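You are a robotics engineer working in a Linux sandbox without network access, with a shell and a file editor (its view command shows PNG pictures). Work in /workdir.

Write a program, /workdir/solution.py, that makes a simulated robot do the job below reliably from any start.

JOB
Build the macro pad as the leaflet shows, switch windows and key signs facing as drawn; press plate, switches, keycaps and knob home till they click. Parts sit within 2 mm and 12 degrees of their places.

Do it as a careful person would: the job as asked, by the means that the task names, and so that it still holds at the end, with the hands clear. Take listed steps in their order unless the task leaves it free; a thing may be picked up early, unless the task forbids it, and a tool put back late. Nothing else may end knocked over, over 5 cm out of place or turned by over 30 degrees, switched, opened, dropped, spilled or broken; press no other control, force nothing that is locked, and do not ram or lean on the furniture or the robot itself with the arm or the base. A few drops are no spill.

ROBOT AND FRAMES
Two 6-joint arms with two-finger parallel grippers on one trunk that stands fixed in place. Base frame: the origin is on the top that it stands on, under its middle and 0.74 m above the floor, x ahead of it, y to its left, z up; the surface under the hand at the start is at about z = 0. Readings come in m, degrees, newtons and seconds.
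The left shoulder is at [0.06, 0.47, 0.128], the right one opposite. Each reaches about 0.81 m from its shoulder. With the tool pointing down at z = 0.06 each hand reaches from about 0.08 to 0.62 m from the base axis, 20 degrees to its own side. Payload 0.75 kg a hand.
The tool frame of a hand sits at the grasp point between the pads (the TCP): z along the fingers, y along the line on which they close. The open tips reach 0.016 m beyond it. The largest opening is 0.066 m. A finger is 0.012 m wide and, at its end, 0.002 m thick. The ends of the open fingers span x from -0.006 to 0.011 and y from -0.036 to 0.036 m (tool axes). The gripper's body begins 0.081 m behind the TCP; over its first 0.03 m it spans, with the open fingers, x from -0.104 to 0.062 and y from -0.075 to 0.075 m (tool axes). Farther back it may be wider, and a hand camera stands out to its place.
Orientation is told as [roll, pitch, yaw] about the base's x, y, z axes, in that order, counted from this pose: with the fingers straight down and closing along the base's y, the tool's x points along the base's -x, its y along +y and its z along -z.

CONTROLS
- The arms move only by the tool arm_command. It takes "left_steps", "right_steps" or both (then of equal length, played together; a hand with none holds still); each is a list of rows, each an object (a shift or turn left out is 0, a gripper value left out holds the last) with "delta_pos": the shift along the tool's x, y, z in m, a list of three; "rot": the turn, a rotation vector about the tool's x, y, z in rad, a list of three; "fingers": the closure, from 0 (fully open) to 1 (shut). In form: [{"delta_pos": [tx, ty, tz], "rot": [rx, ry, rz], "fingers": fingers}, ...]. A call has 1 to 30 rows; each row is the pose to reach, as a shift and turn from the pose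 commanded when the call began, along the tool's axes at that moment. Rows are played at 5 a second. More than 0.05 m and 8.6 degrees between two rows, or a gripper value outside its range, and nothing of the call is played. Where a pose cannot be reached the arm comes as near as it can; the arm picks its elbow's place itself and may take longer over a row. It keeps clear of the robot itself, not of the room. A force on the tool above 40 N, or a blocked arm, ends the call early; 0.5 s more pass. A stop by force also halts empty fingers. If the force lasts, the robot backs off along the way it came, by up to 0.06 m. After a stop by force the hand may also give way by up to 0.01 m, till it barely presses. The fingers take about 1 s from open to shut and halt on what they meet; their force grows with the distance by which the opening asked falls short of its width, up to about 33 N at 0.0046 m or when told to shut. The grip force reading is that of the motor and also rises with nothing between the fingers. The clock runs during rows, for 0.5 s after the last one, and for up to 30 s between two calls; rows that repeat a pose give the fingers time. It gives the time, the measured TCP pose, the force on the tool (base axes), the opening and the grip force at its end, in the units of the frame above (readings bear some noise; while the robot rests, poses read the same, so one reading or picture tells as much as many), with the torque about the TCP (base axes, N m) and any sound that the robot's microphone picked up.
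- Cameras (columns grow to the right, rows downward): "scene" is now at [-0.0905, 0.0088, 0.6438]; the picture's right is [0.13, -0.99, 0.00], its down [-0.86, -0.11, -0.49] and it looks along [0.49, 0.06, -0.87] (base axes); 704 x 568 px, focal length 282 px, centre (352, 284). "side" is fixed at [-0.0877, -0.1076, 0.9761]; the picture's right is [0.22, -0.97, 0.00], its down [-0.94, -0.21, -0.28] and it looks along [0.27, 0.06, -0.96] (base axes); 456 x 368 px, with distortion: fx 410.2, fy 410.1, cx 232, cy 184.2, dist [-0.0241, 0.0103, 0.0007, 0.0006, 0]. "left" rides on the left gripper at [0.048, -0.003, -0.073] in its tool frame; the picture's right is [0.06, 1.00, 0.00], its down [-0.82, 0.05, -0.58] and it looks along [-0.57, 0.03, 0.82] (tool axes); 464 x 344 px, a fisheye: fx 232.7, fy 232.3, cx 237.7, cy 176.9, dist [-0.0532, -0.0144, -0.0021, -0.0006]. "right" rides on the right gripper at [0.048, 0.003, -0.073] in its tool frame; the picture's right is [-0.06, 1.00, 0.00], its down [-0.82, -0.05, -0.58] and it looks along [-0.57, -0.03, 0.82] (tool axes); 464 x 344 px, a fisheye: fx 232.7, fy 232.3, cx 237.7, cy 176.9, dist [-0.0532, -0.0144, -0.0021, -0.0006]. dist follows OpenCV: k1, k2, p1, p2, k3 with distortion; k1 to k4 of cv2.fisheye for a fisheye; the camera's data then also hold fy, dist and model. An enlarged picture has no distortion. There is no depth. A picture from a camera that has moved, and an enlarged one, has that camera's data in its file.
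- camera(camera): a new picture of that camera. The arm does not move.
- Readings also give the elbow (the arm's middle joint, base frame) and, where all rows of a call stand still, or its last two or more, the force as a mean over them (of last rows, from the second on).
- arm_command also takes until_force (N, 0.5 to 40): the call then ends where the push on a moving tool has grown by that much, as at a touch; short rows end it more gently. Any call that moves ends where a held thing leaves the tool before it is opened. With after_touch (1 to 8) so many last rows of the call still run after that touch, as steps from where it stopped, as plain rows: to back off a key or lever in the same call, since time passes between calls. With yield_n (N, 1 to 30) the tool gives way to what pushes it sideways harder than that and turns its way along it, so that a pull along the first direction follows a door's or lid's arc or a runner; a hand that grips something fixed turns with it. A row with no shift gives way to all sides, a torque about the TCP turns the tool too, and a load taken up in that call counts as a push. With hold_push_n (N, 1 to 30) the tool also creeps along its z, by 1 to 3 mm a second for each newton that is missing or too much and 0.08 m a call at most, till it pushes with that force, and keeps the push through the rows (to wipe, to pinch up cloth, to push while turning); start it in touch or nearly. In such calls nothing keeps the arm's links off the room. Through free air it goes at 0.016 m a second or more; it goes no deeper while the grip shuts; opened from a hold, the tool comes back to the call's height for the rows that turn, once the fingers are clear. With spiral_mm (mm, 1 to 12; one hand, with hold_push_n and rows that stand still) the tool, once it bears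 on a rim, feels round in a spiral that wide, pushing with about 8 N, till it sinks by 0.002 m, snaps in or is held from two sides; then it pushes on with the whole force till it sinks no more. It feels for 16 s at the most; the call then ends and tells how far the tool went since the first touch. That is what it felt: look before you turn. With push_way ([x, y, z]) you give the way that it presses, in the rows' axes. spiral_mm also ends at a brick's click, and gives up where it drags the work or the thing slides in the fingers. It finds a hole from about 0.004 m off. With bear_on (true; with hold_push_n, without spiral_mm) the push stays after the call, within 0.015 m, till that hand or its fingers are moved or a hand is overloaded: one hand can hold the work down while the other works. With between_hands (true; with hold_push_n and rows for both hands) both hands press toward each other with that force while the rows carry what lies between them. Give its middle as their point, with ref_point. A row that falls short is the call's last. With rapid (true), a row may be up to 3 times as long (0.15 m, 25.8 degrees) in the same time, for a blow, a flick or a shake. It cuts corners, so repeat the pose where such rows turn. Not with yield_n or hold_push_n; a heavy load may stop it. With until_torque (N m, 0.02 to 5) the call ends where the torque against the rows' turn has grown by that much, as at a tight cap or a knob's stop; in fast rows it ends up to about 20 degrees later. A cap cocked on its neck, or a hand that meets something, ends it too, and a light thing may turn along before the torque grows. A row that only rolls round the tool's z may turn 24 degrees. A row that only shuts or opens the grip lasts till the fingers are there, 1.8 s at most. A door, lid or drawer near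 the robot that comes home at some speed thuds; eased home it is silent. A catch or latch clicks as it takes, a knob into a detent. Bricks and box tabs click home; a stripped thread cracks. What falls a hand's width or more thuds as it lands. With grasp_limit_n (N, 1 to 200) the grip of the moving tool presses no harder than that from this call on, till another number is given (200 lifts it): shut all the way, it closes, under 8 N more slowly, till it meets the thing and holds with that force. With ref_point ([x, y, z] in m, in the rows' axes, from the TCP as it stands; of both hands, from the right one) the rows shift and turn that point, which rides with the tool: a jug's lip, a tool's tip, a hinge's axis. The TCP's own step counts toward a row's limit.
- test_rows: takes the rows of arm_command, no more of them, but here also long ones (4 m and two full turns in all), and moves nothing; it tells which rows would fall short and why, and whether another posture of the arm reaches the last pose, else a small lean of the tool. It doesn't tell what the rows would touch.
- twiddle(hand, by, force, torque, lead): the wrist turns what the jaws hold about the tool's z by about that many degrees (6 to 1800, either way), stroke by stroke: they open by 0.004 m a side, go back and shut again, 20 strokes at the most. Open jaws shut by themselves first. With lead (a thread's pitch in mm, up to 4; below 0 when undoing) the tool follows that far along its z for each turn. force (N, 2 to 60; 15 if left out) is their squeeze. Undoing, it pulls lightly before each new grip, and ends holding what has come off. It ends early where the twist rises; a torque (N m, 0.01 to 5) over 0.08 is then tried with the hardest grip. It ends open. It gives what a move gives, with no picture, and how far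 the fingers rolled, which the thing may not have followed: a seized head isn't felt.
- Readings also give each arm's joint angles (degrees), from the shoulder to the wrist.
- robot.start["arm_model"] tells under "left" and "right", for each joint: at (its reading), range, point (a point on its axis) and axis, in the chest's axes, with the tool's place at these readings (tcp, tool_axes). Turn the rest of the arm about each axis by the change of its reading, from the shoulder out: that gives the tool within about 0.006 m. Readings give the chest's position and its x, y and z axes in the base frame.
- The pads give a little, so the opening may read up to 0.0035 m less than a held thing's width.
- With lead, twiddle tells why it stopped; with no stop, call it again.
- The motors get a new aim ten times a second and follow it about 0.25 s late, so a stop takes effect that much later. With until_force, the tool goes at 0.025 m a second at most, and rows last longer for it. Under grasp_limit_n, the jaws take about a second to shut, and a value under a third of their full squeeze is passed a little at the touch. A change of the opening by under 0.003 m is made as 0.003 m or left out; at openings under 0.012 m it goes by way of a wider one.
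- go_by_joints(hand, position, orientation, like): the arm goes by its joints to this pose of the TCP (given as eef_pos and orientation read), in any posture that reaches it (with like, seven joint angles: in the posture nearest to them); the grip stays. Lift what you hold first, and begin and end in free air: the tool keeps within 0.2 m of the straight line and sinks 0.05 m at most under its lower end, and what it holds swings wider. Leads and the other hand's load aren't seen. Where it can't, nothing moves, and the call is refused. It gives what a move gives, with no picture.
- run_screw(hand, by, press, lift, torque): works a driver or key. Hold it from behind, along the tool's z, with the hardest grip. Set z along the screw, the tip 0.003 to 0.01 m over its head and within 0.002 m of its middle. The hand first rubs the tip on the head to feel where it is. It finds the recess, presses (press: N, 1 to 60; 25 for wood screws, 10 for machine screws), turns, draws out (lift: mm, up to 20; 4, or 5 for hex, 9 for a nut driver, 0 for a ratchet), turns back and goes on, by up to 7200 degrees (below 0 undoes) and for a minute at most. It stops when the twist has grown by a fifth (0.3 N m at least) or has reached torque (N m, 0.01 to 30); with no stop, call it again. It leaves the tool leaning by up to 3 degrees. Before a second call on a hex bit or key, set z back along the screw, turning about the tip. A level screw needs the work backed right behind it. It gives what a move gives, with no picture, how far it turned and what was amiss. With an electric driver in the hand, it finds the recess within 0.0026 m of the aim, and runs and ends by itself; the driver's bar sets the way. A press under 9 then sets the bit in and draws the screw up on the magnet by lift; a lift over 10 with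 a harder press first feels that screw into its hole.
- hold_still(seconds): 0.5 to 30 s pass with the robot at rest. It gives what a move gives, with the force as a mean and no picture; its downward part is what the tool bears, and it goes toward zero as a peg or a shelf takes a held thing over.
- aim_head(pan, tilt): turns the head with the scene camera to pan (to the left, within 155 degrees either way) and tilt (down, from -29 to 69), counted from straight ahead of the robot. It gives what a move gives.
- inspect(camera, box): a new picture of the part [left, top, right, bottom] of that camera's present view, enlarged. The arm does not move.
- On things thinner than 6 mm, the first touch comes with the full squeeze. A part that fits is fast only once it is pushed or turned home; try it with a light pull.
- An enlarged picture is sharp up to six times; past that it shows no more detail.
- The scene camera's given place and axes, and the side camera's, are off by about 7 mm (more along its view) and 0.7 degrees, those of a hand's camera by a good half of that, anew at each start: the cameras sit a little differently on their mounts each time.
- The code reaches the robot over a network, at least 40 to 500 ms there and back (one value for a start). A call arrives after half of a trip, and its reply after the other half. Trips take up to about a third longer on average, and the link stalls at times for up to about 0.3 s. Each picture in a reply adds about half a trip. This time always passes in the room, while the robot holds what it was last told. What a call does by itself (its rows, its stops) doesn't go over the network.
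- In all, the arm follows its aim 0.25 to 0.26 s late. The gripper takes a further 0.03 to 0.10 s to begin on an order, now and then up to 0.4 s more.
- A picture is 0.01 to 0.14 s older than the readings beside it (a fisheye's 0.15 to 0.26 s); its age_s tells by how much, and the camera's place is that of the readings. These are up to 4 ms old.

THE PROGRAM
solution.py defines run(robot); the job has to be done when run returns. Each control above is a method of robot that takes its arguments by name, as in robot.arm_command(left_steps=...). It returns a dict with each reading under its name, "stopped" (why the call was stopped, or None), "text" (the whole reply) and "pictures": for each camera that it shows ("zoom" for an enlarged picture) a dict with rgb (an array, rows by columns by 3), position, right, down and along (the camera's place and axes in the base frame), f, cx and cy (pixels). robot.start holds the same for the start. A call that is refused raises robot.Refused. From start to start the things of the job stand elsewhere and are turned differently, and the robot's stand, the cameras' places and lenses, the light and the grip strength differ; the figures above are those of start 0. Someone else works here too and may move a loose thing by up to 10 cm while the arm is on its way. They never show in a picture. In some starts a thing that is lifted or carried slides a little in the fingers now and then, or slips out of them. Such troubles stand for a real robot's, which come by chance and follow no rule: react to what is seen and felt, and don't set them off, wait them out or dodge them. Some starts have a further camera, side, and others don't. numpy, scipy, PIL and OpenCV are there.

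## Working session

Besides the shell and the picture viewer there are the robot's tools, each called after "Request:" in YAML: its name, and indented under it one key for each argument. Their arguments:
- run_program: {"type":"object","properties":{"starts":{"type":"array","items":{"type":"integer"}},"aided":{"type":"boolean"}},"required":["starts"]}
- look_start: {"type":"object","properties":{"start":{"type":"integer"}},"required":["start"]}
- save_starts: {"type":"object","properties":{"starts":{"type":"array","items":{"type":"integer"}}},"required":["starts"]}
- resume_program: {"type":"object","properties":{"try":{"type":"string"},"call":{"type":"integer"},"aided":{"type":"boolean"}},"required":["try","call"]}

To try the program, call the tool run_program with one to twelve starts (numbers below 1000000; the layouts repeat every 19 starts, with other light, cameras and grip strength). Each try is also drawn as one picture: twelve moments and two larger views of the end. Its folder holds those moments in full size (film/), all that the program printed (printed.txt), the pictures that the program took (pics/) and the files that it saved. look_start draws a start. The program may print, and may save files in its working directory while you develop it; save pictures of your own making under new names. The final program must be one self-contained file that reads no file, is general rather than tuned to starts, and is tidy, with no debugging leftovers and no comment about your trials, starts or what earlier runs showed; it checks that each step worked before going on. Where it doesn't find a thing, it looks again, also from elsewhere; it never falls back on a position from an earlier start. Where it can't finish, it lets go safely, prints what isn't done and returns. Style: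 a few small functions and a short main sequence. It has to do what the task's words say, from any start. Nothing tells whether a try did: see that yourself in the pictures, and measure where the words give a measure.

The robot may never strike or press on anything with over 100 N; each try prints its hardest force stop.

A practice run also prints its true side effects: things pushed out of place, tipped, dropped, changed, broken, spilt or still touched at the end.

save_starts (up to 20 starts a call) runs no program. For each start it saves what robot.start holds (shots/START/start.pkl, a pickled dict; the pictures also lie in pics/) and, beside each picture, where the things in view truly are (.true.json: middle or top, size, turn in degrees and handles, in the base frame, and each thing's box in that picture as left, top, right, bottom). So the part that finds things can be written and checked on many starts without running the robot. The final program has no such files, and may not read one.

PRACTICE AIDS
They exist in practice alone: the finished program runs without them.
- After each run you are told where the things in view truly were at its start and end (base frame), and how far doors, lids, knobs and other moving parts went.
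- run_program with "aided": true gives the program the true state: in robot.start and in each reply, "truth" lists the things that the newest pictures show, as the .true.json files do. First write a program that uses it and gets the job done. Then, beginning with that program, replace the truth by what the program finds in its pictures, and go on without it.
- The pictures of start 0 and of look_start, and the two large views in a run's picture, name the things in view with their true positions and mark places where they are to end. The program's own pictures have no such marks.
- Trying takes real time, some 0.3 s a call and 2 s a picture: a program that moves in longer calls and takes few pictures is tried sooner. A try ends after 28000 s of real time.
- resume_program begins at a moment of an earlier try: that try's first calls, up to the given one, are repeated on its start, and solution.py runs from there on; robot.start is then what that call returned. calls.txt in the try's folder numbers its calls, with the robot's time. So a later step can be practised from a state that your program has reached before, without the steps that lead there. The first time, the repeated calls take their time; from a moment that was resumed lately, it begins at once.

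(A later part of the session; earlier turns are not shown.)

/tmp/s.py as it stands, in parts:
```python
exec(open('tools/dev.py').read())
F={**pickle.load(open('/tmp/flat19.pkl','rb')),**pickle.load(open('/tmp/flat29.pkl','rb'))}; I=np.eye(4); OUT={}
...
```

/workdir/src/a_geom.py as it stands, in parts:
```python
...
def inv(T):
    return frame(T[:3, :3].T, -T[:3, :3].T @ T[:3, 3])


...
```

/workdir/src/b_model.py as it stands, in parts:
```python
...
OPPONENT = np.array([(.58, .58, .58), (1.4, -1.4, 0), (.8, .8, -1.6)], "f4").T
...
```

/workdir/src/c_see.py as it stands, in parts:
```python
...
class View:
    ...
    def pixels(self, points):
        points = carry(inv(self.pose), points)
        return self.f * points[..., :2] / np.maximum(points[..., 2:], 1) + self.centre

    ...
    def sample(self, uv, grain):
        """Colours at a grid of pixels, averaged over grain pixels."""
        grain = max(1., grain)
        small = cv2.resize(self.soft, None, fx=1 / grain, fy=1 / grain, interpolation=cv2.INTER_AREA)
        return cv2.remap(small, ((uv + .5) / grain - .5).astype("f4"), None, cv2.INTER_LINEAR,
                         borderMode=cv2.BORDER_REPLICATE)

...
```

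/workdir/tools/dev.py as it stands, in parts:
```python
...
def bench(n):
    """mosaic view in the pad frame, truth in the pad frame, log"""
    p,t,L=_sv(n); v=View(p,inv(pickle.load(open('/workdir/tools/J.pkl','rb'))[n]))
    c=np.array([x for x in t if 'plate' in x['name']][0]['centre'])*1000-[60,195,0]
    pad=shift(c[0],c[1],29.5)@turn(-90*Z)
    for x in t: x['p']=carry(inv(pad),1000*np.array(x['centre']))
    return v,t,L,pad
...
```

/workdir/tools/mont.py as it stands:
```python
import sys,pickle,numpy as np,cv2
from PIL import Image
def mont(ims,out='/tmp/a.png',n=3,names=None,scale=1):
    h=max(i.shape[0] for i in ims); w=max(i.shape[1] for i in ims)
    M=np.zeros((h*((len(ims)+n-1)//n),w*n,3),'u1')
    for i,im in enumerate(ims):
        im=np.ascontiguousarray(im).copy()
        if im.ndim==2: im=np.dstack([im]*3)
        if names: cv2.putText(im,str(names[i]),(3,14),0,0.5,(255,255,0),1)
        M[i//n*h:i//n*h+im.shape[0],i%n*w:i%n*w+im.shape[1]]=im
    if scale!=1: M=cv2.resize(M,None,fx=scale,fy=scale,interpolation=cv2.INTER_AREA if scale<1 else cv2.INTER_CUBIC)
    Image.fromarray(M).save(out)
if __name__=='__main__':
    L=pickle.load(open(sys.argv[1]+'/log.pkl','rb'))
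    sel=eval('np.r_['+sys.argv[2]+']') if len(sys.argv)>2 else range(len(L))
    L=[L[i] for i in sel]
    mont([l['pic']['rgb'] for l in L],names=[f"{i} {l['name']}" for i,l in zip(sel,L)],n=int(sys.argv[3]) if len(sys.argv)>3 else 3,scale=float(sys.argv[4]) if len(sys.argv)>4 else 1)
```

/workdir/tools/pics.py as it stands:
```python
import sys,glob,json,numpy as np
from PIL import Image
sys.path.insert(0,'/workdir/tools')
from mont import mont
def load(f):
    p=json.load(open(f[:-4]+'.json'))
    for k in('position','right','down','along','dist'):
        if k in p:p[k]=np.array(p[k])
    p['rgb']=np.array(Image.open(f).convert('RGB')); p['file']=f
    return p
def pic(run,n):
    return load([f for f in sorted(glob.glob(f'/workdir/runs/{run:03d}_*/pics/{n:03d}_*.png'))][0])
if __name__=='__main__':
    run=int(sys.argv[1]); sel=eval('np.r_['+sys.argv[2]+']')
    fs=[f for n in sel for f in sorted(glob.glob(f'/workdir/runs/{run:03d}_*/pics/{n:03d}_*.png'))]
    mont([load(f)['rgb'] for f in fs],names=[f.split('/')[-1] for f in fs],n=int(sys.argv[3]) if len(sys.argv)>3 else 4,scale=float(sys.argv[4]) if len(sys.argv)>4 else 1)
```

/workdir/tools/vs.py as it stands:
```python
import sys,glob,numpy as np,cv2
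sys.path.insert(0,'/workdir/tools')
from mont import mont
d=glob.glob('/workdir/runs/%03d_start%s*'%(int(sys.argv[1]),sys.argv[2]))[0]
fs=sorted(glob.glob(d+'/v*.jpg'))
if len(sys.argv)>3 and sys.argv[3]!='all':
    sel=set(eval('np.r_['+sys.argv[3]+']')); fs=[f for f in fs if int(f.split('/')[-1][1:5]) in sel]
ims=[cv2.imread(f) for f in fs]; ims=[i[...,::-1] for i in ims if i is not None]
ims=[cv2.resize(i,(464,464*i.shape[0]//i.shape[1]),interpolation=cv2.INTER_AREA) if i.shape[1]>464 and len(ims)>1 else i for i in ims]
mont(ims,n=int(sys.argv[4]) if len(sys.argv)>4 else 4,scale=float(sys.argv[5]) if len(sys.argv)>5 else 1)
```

```bash
cd /workdir; cat runs/023*/log.txt | cut -c1-230; python3 tools/vs.py 23 1 all 5 0.7
```

```text
pick knob [-37.02  71.8  -17.7   -0.    -0.     0.  ] 0.0007360025545880059 left [ -0.    -0.     5.   155.88  90.    -0.  ] True
    found knob [-2.68  0.39 -1.81  0.    0.   -0.  ] 0.21645867944609234
    refit knob [-0.7   0.74  4.7   2.44 -0.22  1.88] 0.49
      settled 1 [-0.17 -0.97 -0.3  -0.05  0.15  0.27]
    229 down tip [ -40.66   72.75   -9.91    1.6     2.41 -118.  ] F [-3.6  3.9  0.1] w 25.5 t 331  | []
    miss [-0.08 -0.24  0.1   0.04 -0.06 -0.09]
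    230 grip tip [ -40.21   72.92   -9.73    1.33    2.39 -118.2 ] F [-3.2  4.2  0. ] w 16.7 t 332  | []
    231 lifted tip [ -39.41   71.55   18.31    0.98    2.09 -118.08] F [-0.8  0.4 -2.5] w 16.7 t 333  | []
    refit knob [ 0.87 -0.66 -0.22  6.07 -7.9  -0.15] 0.29
    held [   0.06    1.43    5.22  -12.29   -1.6  -119.57]
== checkpoint 232 built 3 cpu 2
    refit knob [-2.73 -2.56  1.8  11.36 -7.74  7.51] 0.27
    held [   3.7     4.12    2.17  -28.     -8.19 -125.8 ]
    pad [ 0.58  0.31  0.38 -0.01  0.   -0.01] 0.50
      settled 5 [ 0.11  0.14  1.4  -0.13 -0.18  0.17]
    part off [-0.25 -0.39 12.68 -0.27 -0.03 -0.1 ]
    249  tip [  12.98   15.73   17.83  -28.14   -8.48 -125.91] F [  6.  -10.3  -0.7] w 16.7 t 350  | []
== checkpoint 249 built 3 cpu 2
    part off [ 0.15 -0.24 12.62 -0.14 -0.36 -0.03]
    250 reach tip [  13.36   15.88   17.81  -27.7    -8.53 -125.94] F [ 5.7 -7.9  4.8] w 16.7 t 351 stopped in row 3 (left hand): the force on the tool changed by as much as was asked; the c | []
    refit knob [ 1.31  1.97  0.97 13.15  2.2  -8.37] 0.27
    held [   2.      2.69    0.73  -31.24  -25.3  -117.8 ]
    part off [ 1.45  1.74 13.59 13.04  1.83 -8.36]
    part off [ 1.48  1.75 13.58 13.08  1.7  -8.31]
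    252 press 5 tip [  13.4    15.9    17.8   -27.53   -8.58 -125.94] F [ 4.7 -7.   6.3] w 16.7 t 354  | []
    part off [ 1.53  1.85 13.55 13.33  1.54 -8.31]
    253 press 8 tip [  13.44   15.99   17.79  -27.2    -8.41 -126.  ] F [ 4.3 -5.8  8.7] w 16.7 t 357  | []
    part off [ 1.8   2.12 13.42 13.53  1.3  -8.25]
    254 press 11 tip [  13.7    16.26   17.68  -26.82   -8.35 -126.04] F [ 3.4 -4.5 13.4] w 16.7 t 359  | []
    part off [ 2.3   2.66 13.08 13.68  1.   -8.05]
    255 press 15 tip [  14.19   16.8    17.36  -26.36   -8.42 -125.96] F [ 2.  -3.  16.7] w 16.7 t 362  | []
    part off [ 3.28  3.42 12.01 14.11  0.39 -7.99]
    256 press 20 tip [  15.16   17.55   16.33  -25.44   -8.33 -126.14] F [ 0.6  1.2 20.8] w 16.7 t 365  | []
    part off [ 4.02  7.94 -1.75 14.62 -0.24 -7.58]
    257 press 25 tip [  15.87   22.08    2.61  -24.35   -8.26 -125.99] F [-2.6  1.8  0.3] w 0.0 t 368 stopped in row 10 (left hand): the held thing left the tool; the commanded pose is now the | []
    refit knob [ 2.68 -1.2  -2.7  -1.93  1.34  1.03] 0.31
    held [  -0.69    3.79    3.54  -29.07  -23.86 -119.46]
    part off [ 6.58  7.12 -4.7  12.78  1.08 -6.38]
    259 open tip [  15.76   21.98    2.71  -24.35   -8.26 -125.99] F [-1.1  1.7 -0.9] w 20.9 t 369  | []
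    pad [ 0.01 -0.42 -0.04 -0.01 -0.01  0.17] 0.51
    refit knob [-5.53 -1.69 -0.41  7.96 -3.1  -0.54] 0.28
seated at [10.42 18.16 -2.3  20.55 -2.39 -7.35]
== checkpoint 263 built 4 cpu 3
pick orange cap [111.97 -90.8  -19.26  -0.59  -0.98   5.87] 17.76501741259545 left [  0.    0.    1.3   0.  180.    0. ] True
    found orange cap [-0.35  4.29 -0.69  0.36  1.91  0.76] 0.8408387456271574
    refit orange cap [ 3.16 -3.18  0.91 -0.15  5.1   1.55] 0.04
      settled 4 [-0.35  0.91 -1.3  -0.14 -0.01 -0.23]
    281 down tip [114.42 -89.47 -18.06  -0.83   6.34   8.13] F [-1.2  3.5 -1.8] w 25.5 t 393  | []
    miss [ 0.42 -0.06  0.26  0.04  0.3   0.03]
    282 grip tip [114.83 -89.12 -18.38  -0.7    5.95   8.1 ] F [ 1.4 -3.7 -1.9] w 0.0 t 395  | []
    283 lifted tip [114.6  -89.33   8.94  -0.81   6.25   7.96] F [-0.2  0.4 -2.8] w 0.0 t 396  | []
    refit orange cap [ 6.24 -2.75  1.07  0.77  0.07  0.9 ] 0.07
    held [-6.13  3.07 -0.35 -0.7  -0.17 -0.95]
== checkpoint 284 built 4 cpu 4
    refit orange cap [-1.24  2.69 -3.09  0.58  1.56 -1.57] 0.45
    held [-4.97  0.28  2.6  -1.27 -1.75  0.61]
    pad [-0.53 -0.62 -0.62 -0.   -0.   -0.23] 0.63
      settled 4 [ 0.    0.51 -0.79 -0.13 -0.02 -0.01]
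    part off [-0.03  0.53  7.77  0.13 -0.02  0.02]
    298  tip [-66.91  -8.73  16.88  -1.14  -1.77   0.63] F [ 0.5 -0.6  2.4] w 0.0 t 410  | []
== checkpoint 298 built 4 cpu 4
    part off [ 0.74 -0.23  0.26  0.02 -0.03 -0.02]
    299 reach tip [-66.15  -9.48   9.36  -1.25  -1.78   0.59] F [ 0.  -1.3  3.3] w 0.0 t 412 stopped in row 3 (left hand): the force on the tool changed by as much as was asked; the c | []
    refit orange cap [-1.5   2.5  -2.01  7.96  9.34  3.95] 0.57
    held [ -4.32  -1.33   4.22  -9.34 -11.    -3.33]
    part off [-0.76  2.26 -1.75  7.99  9.31  3.94]
    part off [-0.96  2.17 -1.85  7.97  9.32  4.14]
    301 press 5 tip [-66.34  -9.59   9.26  -1.24  -1.78   0.79] F [0.1 2.  4.5] w 0.0 t 415  | []
    part off [-0.86  2.27 -1.85  7.97  9.32  4.14]
    302 press 8 tip [-66.24  -9.49   9.26  -1.24  -1.78   0.79] F [-0.5  1.4  8.8] w 0.0 t 417  | []
    part off [-0.83  2.46 -1.85  7.98  9.21  4.04]
    303 press 11 tip [-66.22  -9.29   9.26  -1.25  -1.88   0.69] F [-0.6  3.1 11.4] w 0.0 t 420  | []
    part off [-0.65  2.69 -1.94  8.07  9.01  4.06]
    304 press 15 tip [-66.06  -9.07   9.15  -1.14  -2.08   0.68] F [-2.1  4.7 16.3] w 0.0 t 423  | []
    part off [-0.43  3.11 -2.03  8.17  8.71  4.08]
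    305 press 20 tip [-65.87  -8.66   9.04  -1.04  -2.37   0.67] F [-2.9  7.1 20.5] w 0.0 t 425  | []
    part off [-0.29  3.44 -2.02  8.26  8.62  4.2 ]
    306 press 25 tip [-65.73  -8.34   9.04  -0.94  -2.48   0.77] F [-4.6  7.9 25.3] w 0.0 t 428  | []
    refit orange cap [-1.45 -0.16  2.88 -0.81 -6.79 -0.73] 0.60
    held [-2.67 -1.22  1.66 -8.64 -4.26 -2.11]
    part off [-1.27  2.76  0.99  7.63  1.87  3.03]
    308 open tip [-65.61  -8.25   9.23  -0.93  -2.57   0.77] F [-1.  -0.3 -0.1] w 22.0 t 431  | []
    pad [-0.01  0.24  0.06  0.   -0.    0.  ] 0.63
    refit orange cap [ 5.01  3.18 -0.37 -2.68 -7.39  3.71] 0.18
seated at [-58.36  -3.29   7.4    5.18  -5.83   6.27]
== checkpoint 312 built 5 cpu 4
```

View /tmp/a.png

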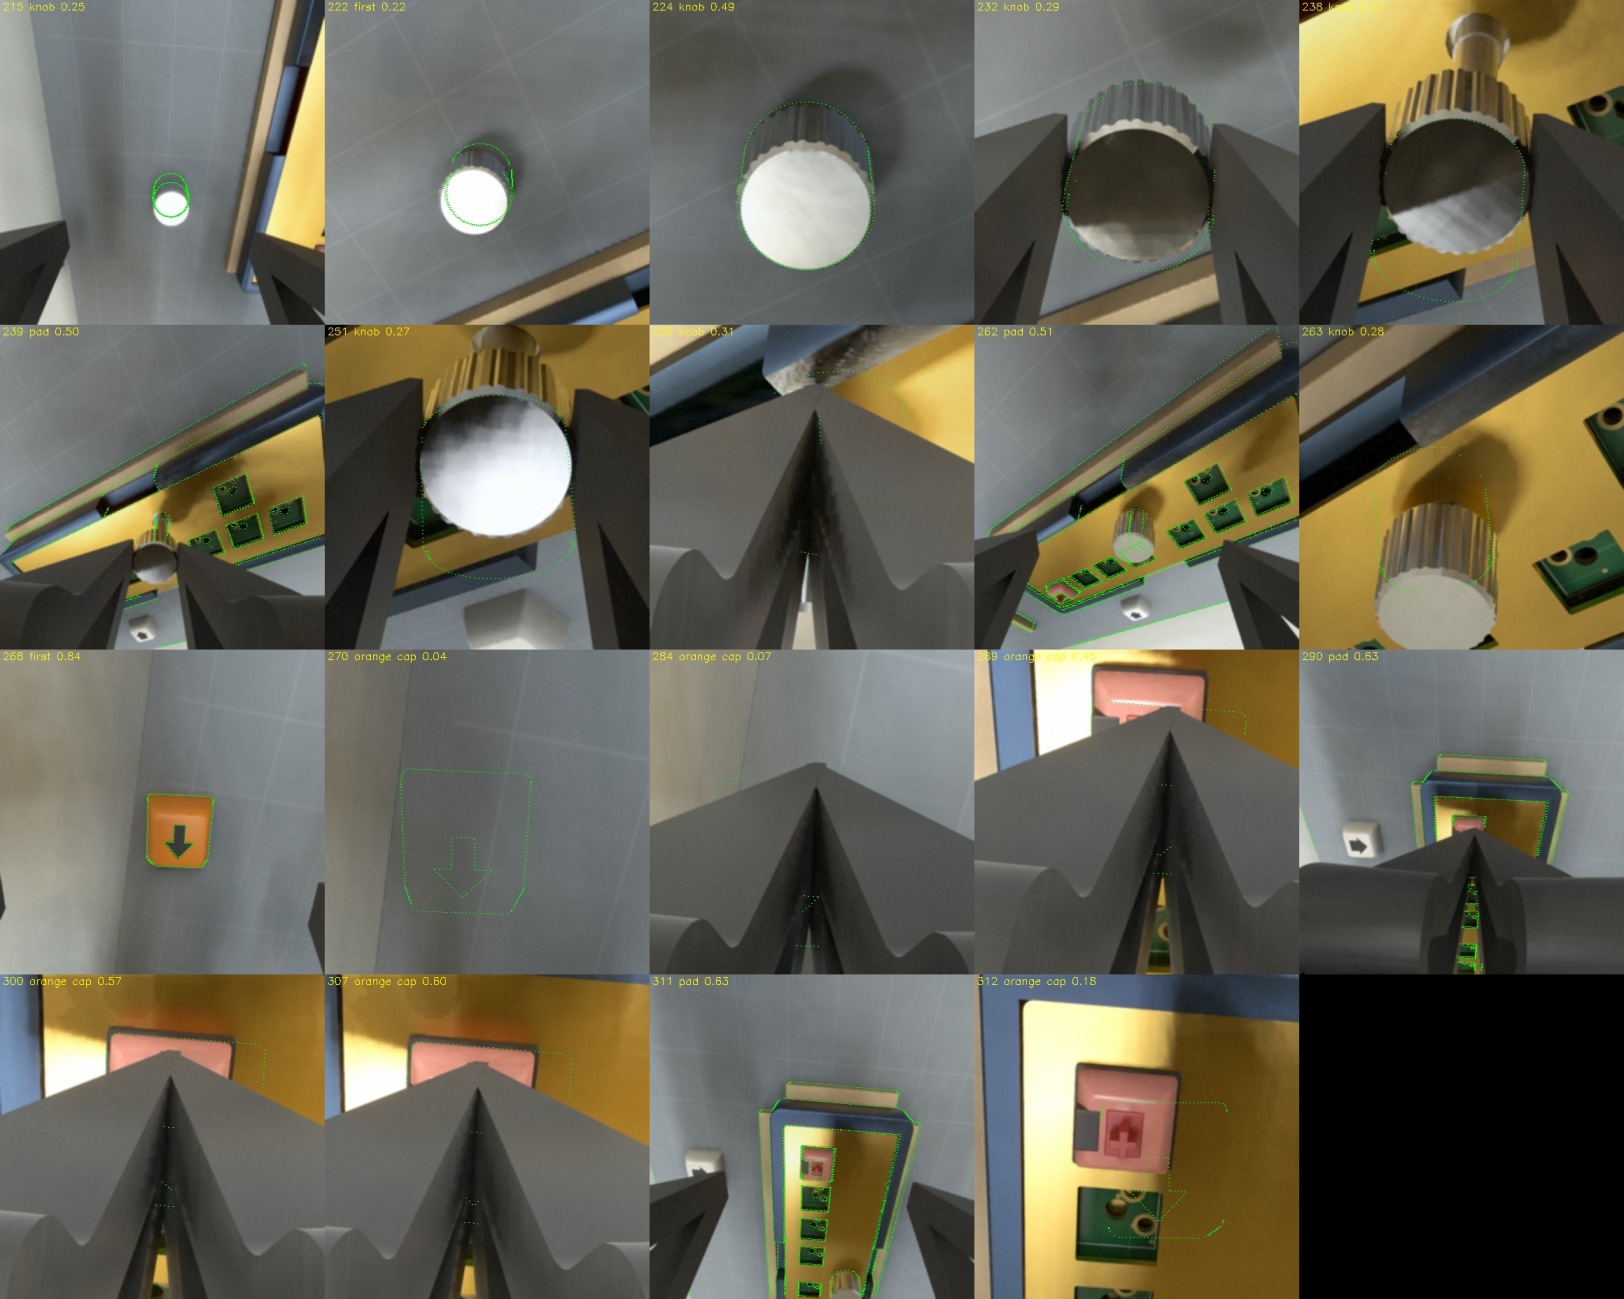

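```bash
cd /workdir; cat tools/sv.py; cat /tmp/s.py; cat > /tmp/p.py <<'EOF'
exec(open('tools/dev.py').read())
ims=[]
for n in range(19,38):
    v,t,L,pad=bench(n)
    P=np.stack(np.meshgrid(np.arange(-150,200,.6),np.arange(190,0,-.6),[-12]),-1)[:,:,0]
    im=(255*np.clip(v.sample(v.pixels(P),1)@np.linalg.inv(OPPONENT),0,1)**2).astype('u1'); cv2.putText(im,str(n),(3,20),0,.7,(255,255,0),2); ims.append(im)
mont(ims,n=4,scale=.8)
EOF
python3 /tmp/p.py
```

```text
import pickle,glob,numpy as np,cv2,sys
sys.path.insert(0,'/workdir/tools')
from mont import mont
def survey(n):
    L=pickle.load(open(glob.glob(f'/workdir/runs/01[34]_start{n}/log.pkl')[0],'rb'))
    tiles=[l['pic'] for l in L if l['name']=='tile']
    cx=max(t['cx'] for t in tiles); cy=max(t['cy'] for t in tiles); f=tiles[0]['f']
    W=int(max(cx-t['cx'] for t in tiles))+704; H=int(max(cy-t['cy'] for t in tiles))+568
    M=np.zeros((H,W,3),'u1')
    for t in tiles:
        cv2.warpAffine(t['rgb'],np.array([[1,0,cx-t['cx']],[0,1,cy-t['cy']]]),(W,H),M,cv2.INTER_LINEAR,cv2.BORDER_TRANSPARENT)
    return dict(tiles[0],rgb=M,cx=cx,cy=cy),L[0]['truth'],L
if __name__=='__main__':
    mont([survey(n)[2][-1]['pic']['rgb'][200:,100:] for n in range(19,38)],n=4,scale=.7,names=range(19,38))
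    p,t,L=survey(31); print([(l['pic']['f'],l['pic']['cx'],l['pic']['cy']) for l in L]); from PIL import Image; Image.fromarray(p['rgb']).save('/tmp/b.png')
exec(open('tools/dev.py').read())
F={**pickle.load(open('/tmp/flat19.pkl','rb')),**pickle.load(open('/tmp/flat29.pkl','rb'))}; I=np.eye(4); OUT={}
for n in map(int,sys.argv[1:]):
    v,t,L,pad=bench(n); t0=time.time(); P=Plan(v,(-400,450),(-310,260)); big=[(JIG,I),(LEAFLET,F[n][0]),(STAND,inv(pad))]+[(MODELS[a],T) for a,T,_ in F[n][1]]
    P.hide(big); S,odd=P.spots()
    R=sorted((rested(v,recognise(v,s+5*Z),[(GROUND,I)]) for s in S),key=lambda p:-p.score); K=[]
    for r in R:
        if all(length(r.middle-k.middle)>11 for k in K): K.append(r)
    out=[]; used=set()
    for x in t[2:]:
        name=x['name'].replace('pad ','').replace('keycap','cap'); d=[length(k.middle-x['p']) for k in K]; i=np.argmin(d); k=K[i]; used.add(i) if d[i]<12 else 0
        tl=angle(k.pose[:3,2],Z)
        if d[i]>3 or k.name!=name or abs(tl-x['tilt'])>12 or k.score<.45: out.append(f"[{name} t{x['tilt']}: {k.name} d{d[i]:.0f} t{tl:.0f} s{k.score:.2f}]")
    print(n,len(S),'%.0fs'%(time.time()-t0),*out,'\n     rest:',*[f'{k.name} {k.score:.2f};' for i,k in enumerate(K) if i not in used][:7],flush=True)
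    OUT[n]=[(k.name,k.pose,k.score) for k in K]
pickle.dump(OUT,open(f'/tmp/small{sys.argv[1]}.pkl','wb'))
```

View /tmp/a.png

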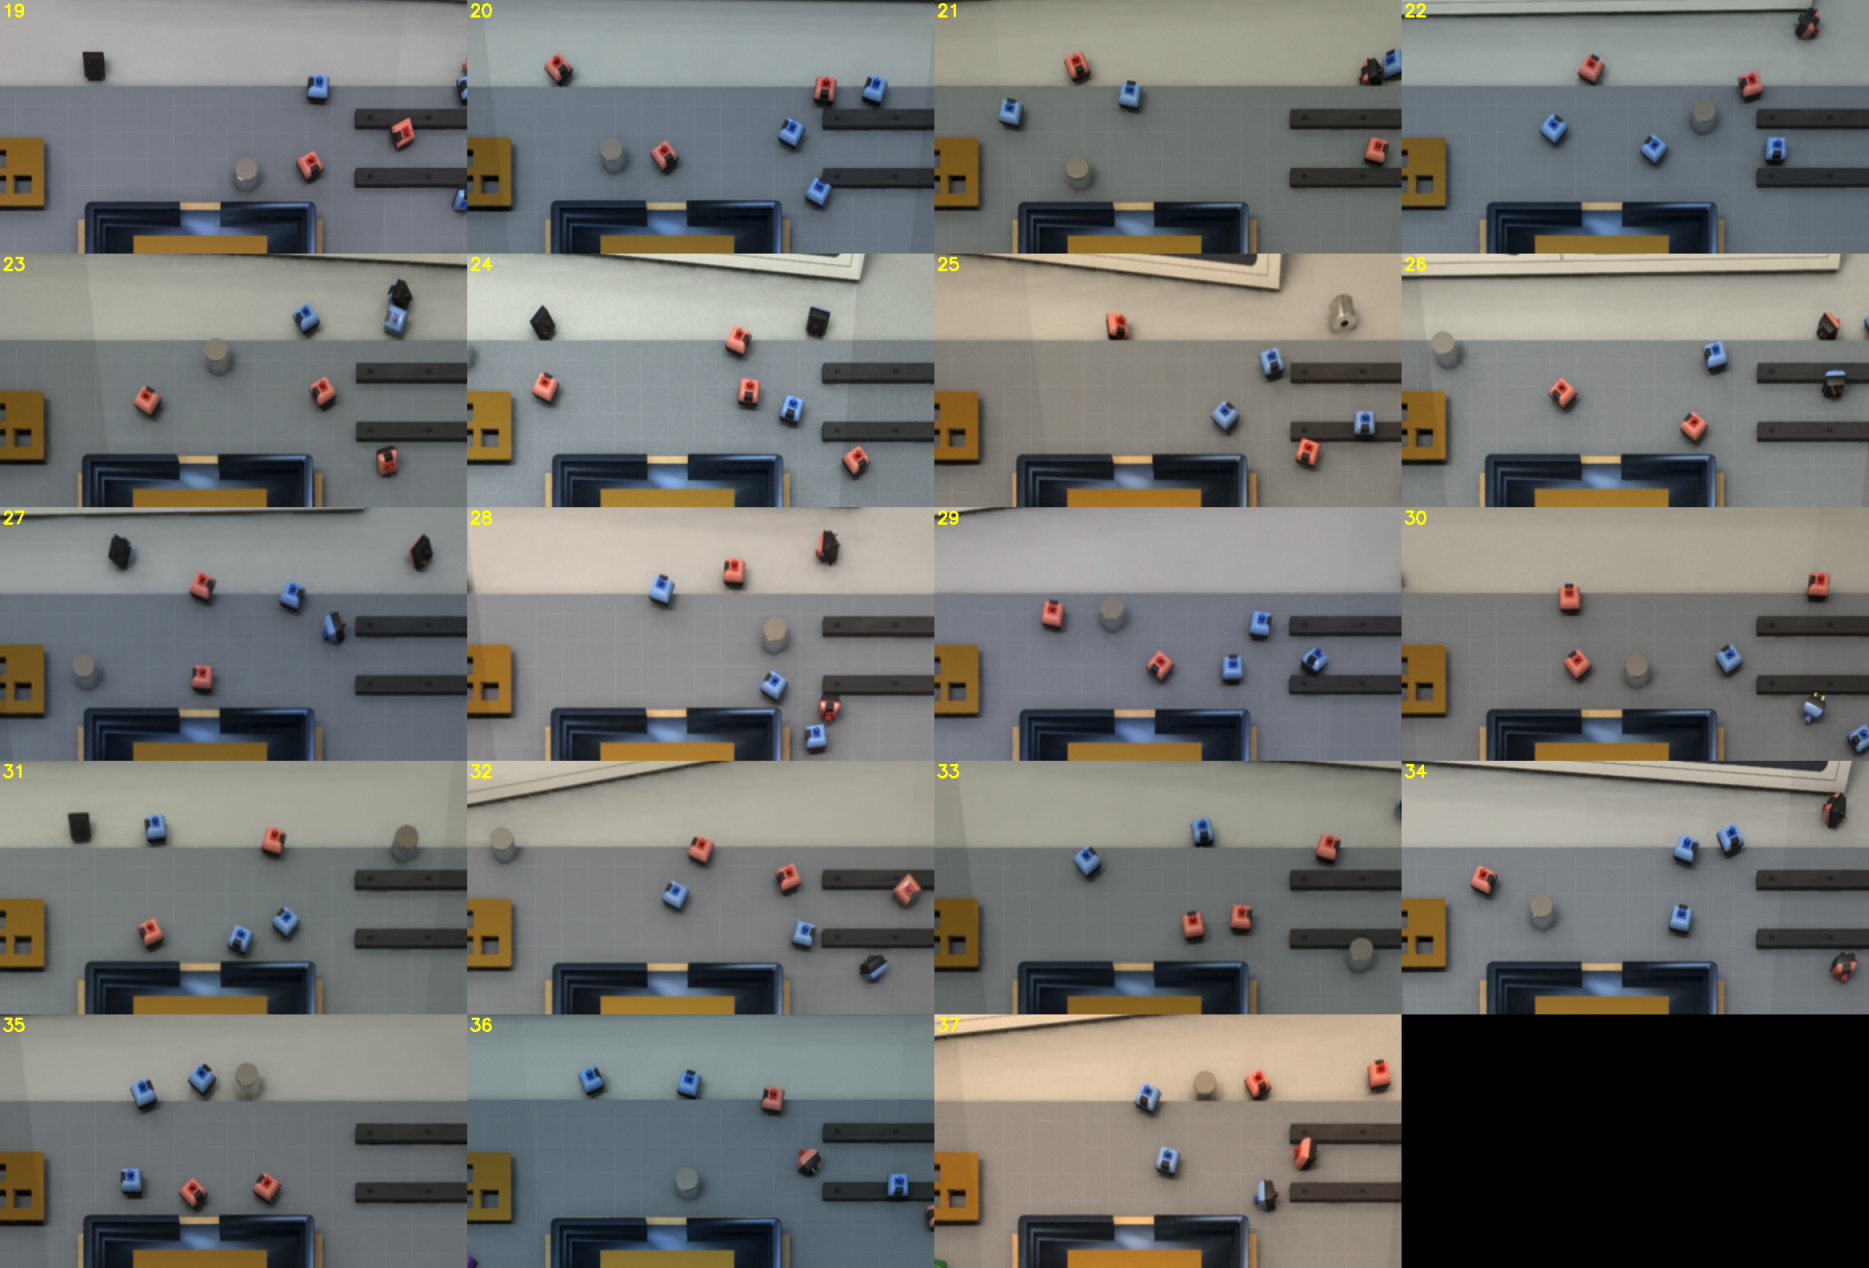

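```bash
cd /workdir; ls; ls src tools runs; wc -l src/*.py tools/*.py
```

```text
old
pics
runs
shots
solution.py
src
start0
tools
runs:
002_start1
003_start1
004_start1
005_start1
006_start1
007_start1
008_start1
008_start12
008_start3
009_start1
009_start12
009_start3
010_start1
010_start12
010_start3
011_start1
012_start1
013_start19
013_start20
013_start21
013_start22
013_start23
013_start24
013_start25
013_start26
013_start27
013_start28
014_start29
014_start30
014_start31
014_start32
014_start33
014_start34
014_start35
014_start36
014_start37
015_start1
015_start3
016_start1
017_start1
018_start1
019_start19
019_start20
019_start21
019_start22
019_start23
019_start24
020_start1
021_start1
022_start1
023_start1

src:
a_geom.py
b_model.py
c_see.py
d_parts.py
e_find.py
f_arm.py
g_bench.py

tools:
J.pkl
dev.py
lib0.py
lib1.py
mont.py
pics.py
sv.py
tail.py
vis.py
vs.py
   63 src/a_geom.py
   83 src/b_model.py
  117 src/c_see.py
   97 src/d_parts.py
  129 src/e_find.py
  196 src/f_arm.py
  203 src/g_bench.py
   50 tools/dev.py
   60 tools/lib0.py
   72 tools/lib1.py
   17 tools/mont.py
   16 tools/pics.py
   15 tools/sv.py
   48 tools/tail.py
  123 tools/vis.py
   10 tools/vs.py
 1299 total
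```

```bash
cd /workdir; cat src/a_geom.py src/b_model.py src/c_see.py
```

```text
from collections import namedtuple
from dataclasses import dataclass
from functools import lru_cache
from itertools import product

import cv2
import numpy as np
from scipy.ndimage import gaussian_filter
from scipy.spatial import ConvexHull
from scipy.spatial.distance import cdist
from scipy.spatial.transform import Rotation

# ---------------------------------------------------------------- frames (mm, degrees)

X, Y, Z = np.eye(3)


def frame(axes=np.eye(3), origin=(0, 0, 0)):
    T = np.eye(4)
    T[:3, :3], T[:3, 3] = axes, origin
    return T


def shift(*xyz):
    return frame(origin=np.ravel(xyz))


def turn(vector):
    return frame(Rotation.from_rotvec(np.array(vector, float), degrees=True).as_matrix())


def inv(T):
    return frame(T[:3, :3].T, -T[:3, :3].T @ T[:3, 3])


def carry(T, points):
    return np.asarray(points) @ T[:3, :3].T + T[:3, 3]


def length(v):
    return np.linalg.norm(v, axis=-1)


def unit(v):
    return v / (length(v)[..., None] + 1e-12)


def twist(T):
    """A frame as six numbers: shift and rotation vector."""
    return np.r_[T[:3, 3], Rotation.from_matrix(T[:3, :3]).as_rotvec(degrees=True)]


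def from_twist(v):
    return shift(v[:3]) @ turn(v[3:])


def angle(a, b):
    return np.degrees(np.arccos(np.clip(unit(a) @ unit(b), -1, 1)))


def swing(a, b):
    """The shortest turn that takes direction a to direction b."""
    return turn(unit(np.cross(a, b) + 1e-9 * X) * angle(a, b))

# ---------------------------------------------------------------- solid models

COLOURS = {
    "none": (.62, .63, .63), "mat": (.47, .50, .55), "wood": (.95, .78, .55), "brass": (.80, .58, .17),
    "rim": (.22, .28, .38), "black": (.12, .12, .12), "light": (.98, .98, .95), "board": (.62, .63, .63),
    "steel": (.60, .58, .53), "red top": (.98, .48, .42), "blue top": (.42, .62, .98),
    "red stem": (.70, .15, .13), "blue stem": (.12, .28, .72), "white": (.74, .74, .71),
    "green": (.20, .62, .26), "teal": (.12, .66, .68), "purple": (.47, .22, .72), "red": (.78, .16, .16),
    "yellow": (.95, .80, .15), "orange": (.98, .50, .15), "pink": (.98, .55, .78)}
COLOURS.update({name + " shade": np.multiply(rgb, .6) for name, rgb in COLOURS.items()})
OPPONENT = np.array([(.58, .58, .58), (1.4, -1.4, 0), (.8, .8, -1.6)], "f4").T
TINT = np.sqrt(np.array(list(COLOURS.values()), "f4")) @ OPPONENT


class Model:
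    """A union of convex solids, each given by a colour's name and its corners."""

    def __init__(self, solids, step=.5):
        planes, points, ways = [], [], []
        for _, corners in solids:
            hull = ConvexHull(corners)
            planes.append(np.unique(hull.equations.round(5), axis=0))
            folds = (hull.equations[:, None, :3] * hull.equations[hull.neighbors, :3]).sum(2) < .9995
            for i, k in zip(*np.nonzero(folds & (hull.neighbors > np.arange(len(folds))[:, None]))):
                a, b = hull.points[np.delete(hull.simplices[i], k)]
                n = max(1, int(length(b - a) / step))
                points.append(np.linspace(a, b, 2 * n + 1)[1::2])
                ways.append(np.tile(unit(b - a), (n, 1)))
        self.solids, self.points, self.ways = solids, np.vstack(points), np.vstack(ways)
        self.planes = [p.astype("f4") for p in planes]
        self.labels = [list(COLOURS).index(name) for name, _ in solids]
        self.corners = np.vstack([corners for _, corners in solids])
        self.middle = (self.corners.min(0) + self.corners.max(0)) / 2
        self.centres = np.array([np.mean(corners, 0) for _, corners in solids])
        self.radii = np.array([length(corners - c).max() for (_, corners), c in zip(solids, self.centres)])

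    def cast(self, origins, rays):
        """How far along each ray the model is met, and with which colour."""
        depth, label = np.full(len(rays), np.inf, "f4"), np.zeros(len(rays), int)
        origins = np.broadcast_to(origins, rays.shape)
        near = cdist(self.centres, origins, "sqeuclidean") - (
            self.centres @ unit(rays).T - (origins * unit(rays)).sum(1)) ** 2 < self.radii[:, None] ** 2
        origins, rays = origins.T.astype("f4"), rays.T.astype("f4")
        for planes, colour, k in zip(self.planes, self.labels, map(np.flatnonzero, near)):
            slope = planes[:, :3] @ rays[:, k] + 1e-12
            t = -(planes[:, :3] @ origins[:, k] + planes[:, 3:]) / slope
            enter, leave = np.where(slope < 0, t, 0).max(0), np.where(slope > 0, t, 1e9).min(0)
            hit = (enter < leave) & (enter < depth[k])
            depth[k[hit]], label[k[hit]] = enter[hit], colour
        return depth, label

    def distance(self, points, most=20):
        """A lower bound of each point's distance from the model; negative inside."""
        gap = np.full(len(points), most, float)
        for planes, k in zip(self.planes, cdist(self.centres, points) < self.radii[:, None] + most):
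            gap[k] = np.minimum(gap[k], (planes[:, :3] @ points[k].T + planes[:, 3:]).max(0))
        return gap


def slab(xs, ys, zs):
    return [(x, y, z) for x in xs for y in ys for z in zs]


def box(width, depth, *zs, r=0):
    """Corners of a centred rectangle, rounded by r, at the heights zs."""
    return [(sx * (width / 2 - r * a), sy * (depth / 2 - r * b), z) for z in zs
            for sx in (-1, 1) for sy in (-1, 1) for a, b in ((0, 1), (.293, .293), (1, 0))]


def disc(size, *zs, at=(0, 0), n=12):
    return [(at[0] + size / 2 * np.cos(a), at[1] + size / 2 * np.sin(a), z)
            for a in np.arange(n) * 2 * np.pi / n for z in zs]


def faced(colour, corners):
    """A prism with a coloured top and dark sides."""
    top = np.max(corners, 0)[2] - .05
    return [(colour, np.maximum(corners, [-1e9, -1e9, top])), ("black", np.minimum(corners, [1e9, 1e9, top]))]


def placed(solids, T):
    return [(name, carry(T, corners)) for name, corners in solids]

# ---------------------------------------------------------------- fitting models to pictures


def camera_pose(picture):
    axes = Rotation.from_matrix(np.c_[picture["right"], picture["down"], picture["along"]])
    return frame(axes.as_matrix(), 1000 * np.array(picture["position"]))


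class View:
    """An undistorted picture and its camera's pose. A thing is a pair of a model and a pose."""

    def __init__(self, picture, pose):
        self.pose, self.f, self.centre = pose, picture["f"], np.array([picture["cx"], picture["cy"]]) - .5
        self.size = np.array(picture["rgb"].shape[1::-1])
        self.soft = cv2.GaussianBlur(np.sqrt(picture["rgb"].astype("f4") / 255) @ OPPONENT, (0, 0), 1)

    def depth(self, points):
        return (points - self.pose[:3, 3]) @ self.pose[:3, 2]

    def pixels(self, points):
        points = carry(inv(self.pose), points)
        return self.f * points[..., :2] / np.maximum(points[..., 2:], 1) + self.centre

    def rays(self, uv):
        return (uv - self.centre) / self.f @ self.pose[:3, :2].T + self.pose[:3, 2]

    def sample(self, uv, grain):
        """Colours at a grid of pixels, averaged over grain pixels."""
        grain = max(1., grain)
        small = cv2.resize(self.soft, None, fx=1 / grain, fy=1 / grain, interpolation=cv2.INTER_AREA)
        return cv2.remap(small, ((uv + .5) / grain - .5).astype("f4"), None, cv2.INTER_LINEAR,
                         borderMode=cv2.BORDER_REPLICATE)

    def facing(self, point):
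        """A frame at the point with its z along the line of sight."""
        return shift(point) @ swing(Z, point - self.pose[:3, 3])

    def trace(self, things, uv):
        """Depth and colour of the nearest thing at these pixels."""
        rays = self.rays(uv)
        depth, label = np.array([model.cast(carry(inv(T), self.pose[:3, 3]), rays @ T[:3, :3])
                                 for model, T in things]).swapaxes(0, 1)
        return depth.min(0), label[depth.argmin(0), np.arange(len(uv))].astype(int)

    def outline(self, model, T, others=()):
        """Visible model points where the colour changes, with the normal and the change there."""
        P, things = carry(T, model.points), [(model, T), *others]
        uv, depth = self.pixels(P), self.depth(P)
        normal = unit(self.pixels(P + .01 * model.ways @ T[:3, :3].T) - uv)[:, ::-1] * [-1, 1]
        k = np.flatnonzero((depth > 5) & (uv > 4).all(1) & (uv < self.size - 5).all(1))
        k = k[self.trace(things, uv[k])[0] > depth[k] - .15]
        (near_a, a), (near_b, b) = (self.trace(things, uv[k] + side * normal[k]) for side in (-.8, .8))
        edge = (TINT[a] != TINT[b]).any(1) & (np.abs(np.minimum(near_a, near_b) / depth[k] - 1) < 10 / self.f)
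        return model.points[k[edge]], normal[k[edge]], TINT[b[edge]] - TINT[a[edge]]

    def edges(self, uv, normal, change, reach):
        """Distance along each normal to the best matching edge, and that edge's strength."""
        steps = np.arange(-reach - 2, reach + 3)
        line = (uv[:, None] + steps[:, None] * normal[:, None]).astype("f4")
        profile = cv2.remap(self.soft, line, None, cv2.INTER_LINEAR, borderMode=cv2.BORDER_REPLICATE)
        slope = (profile[:, 2:] - profile[:, :-2]) / 2
        match = np.maximum((slope * change[:, None]).sum(2), 0) + .08 * np.abs(slope[..., 0])
        match /= length(change)[:, None] + .03
        a, b, c = match[:, :-2], match[:, 1:-1], match[:, 2:]
        peaks = b * ((b >= a) & (b >= c)) * np.exp(-(steps[2:-2] / reach) ** 2)
        best = np.arange(len(uv)), peaks.argmax(1)
        fine = np.clip((a - c)[best] / np.minimum(2 * (a - 2 * b + c)[best], -1e-9), -.5, .5)
        return steps[2:-2][best[1]] + fine, np.minimum(peaks[best] / .02, 1)

    def fit(self, model, T, others=(), reaches=(2, 1.2, .8, .5, .4), slack=(20, 20)):
        """Pull the outline onto the picture's edges; gives the pose and a score from 0 to 1."""
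        start, v, stiff = T, np.zeros(6), np.repeat(slack, 6 // len(slack)) ** -2.
        for reach in reaches:
            points, normal, change = self.outline(model, T, others)
            if len(points) < 20:
                return T, 0
            reach = max(3, int(reach * self.f / np.median(self.depth(carry(T, points)))))
            uv = self.pixels(carry(T, points))
            distance, weight = self.edges(uv, normal, change, reach)

            def miss(v):
                return ((self.pixels(carry(start @ from_twist(v), points)) - uv) * normal).sum(1) - distance
            J = (np.array([miss(v + e) for e in .01 * np.eye(6)]) - miss(v)) / .01
            for spread in np.maximum(reach * np.array([.5, .35, .25, .2]), .6):
                r = miss(v)
                W = J * weight / (1 + (r / spread) ** 2) ** 2 / 4
                v = v - np.linalg.solve(W @ J.T + np.diag(stiff), W @ r + stiff * v)
            T = start @ from_twist(v)
        return T, np.mean(weight * np.exp(-miss(v) ** 2 / 2))

    def seek(self, model, guesses, reach, others=(), keep=3, **options):
        """Slide each guess over the picture by up to reach, and fit the best few."""
        scale = self.f / max(self.depth(guesses[0][:3, 3]), 80)
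        grain, found = max(1, reach * scale / 24), []
        small = cv2.resize(self.soft, None, fx=1 / grain, fy=1 / grain, interpolation=cv2.INTER_AREA)
        slope = np.stack(np.gradient(cv2.GaussianBlur(small, (0, 0), .8), axis=(1, 0)), 2)
        slope /= np.linalg.norm(slope, axis=(2, 3), keepdims=True) + .02
        slope = np.pad(slope.reshape(*small.shape[:2], 6), ((25, 25), (25, 25), (0, 0)))
        for T in guesses:
            points, normal, change = self.outline(model, T, others)
            cells = np.round((self.pixels(carry(T, points)) + .5) / grain + .5).astype(int)
            match = np.zeros((49, 49))
            for (u, v), n, c in zip(cells, normal, unit(change)):
                match += slope[v:v + 49, u:u + 49] @ np.outer(n, c).ravel().astype("f4")
            v, u = np.unravel_index(match.argmax(), match.shape)
            found.append((match.max() / (len(points) + 20),
                          shift(self.pose[:3, :2] @ [u - 24, v - 24] * grain / scale) @ T))
        found.sort(key=lambda pair: -pair[0])
        return max((self.fit(model, T, others, **options) for _, T in found[:keep]), key=lambda pair: pair[1])

    def polish(self, model, T, kicks, others=(), **options):
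        """Fit again from a few poses close by, and keep the best."""
        found = self.fit(model, T, others, **options)
        for kick in kicks:
            found = max(found, self.fit(model, found[0] @ from_twist(kick), others, **options), key=lambda pair: pair[1])
        return found
```

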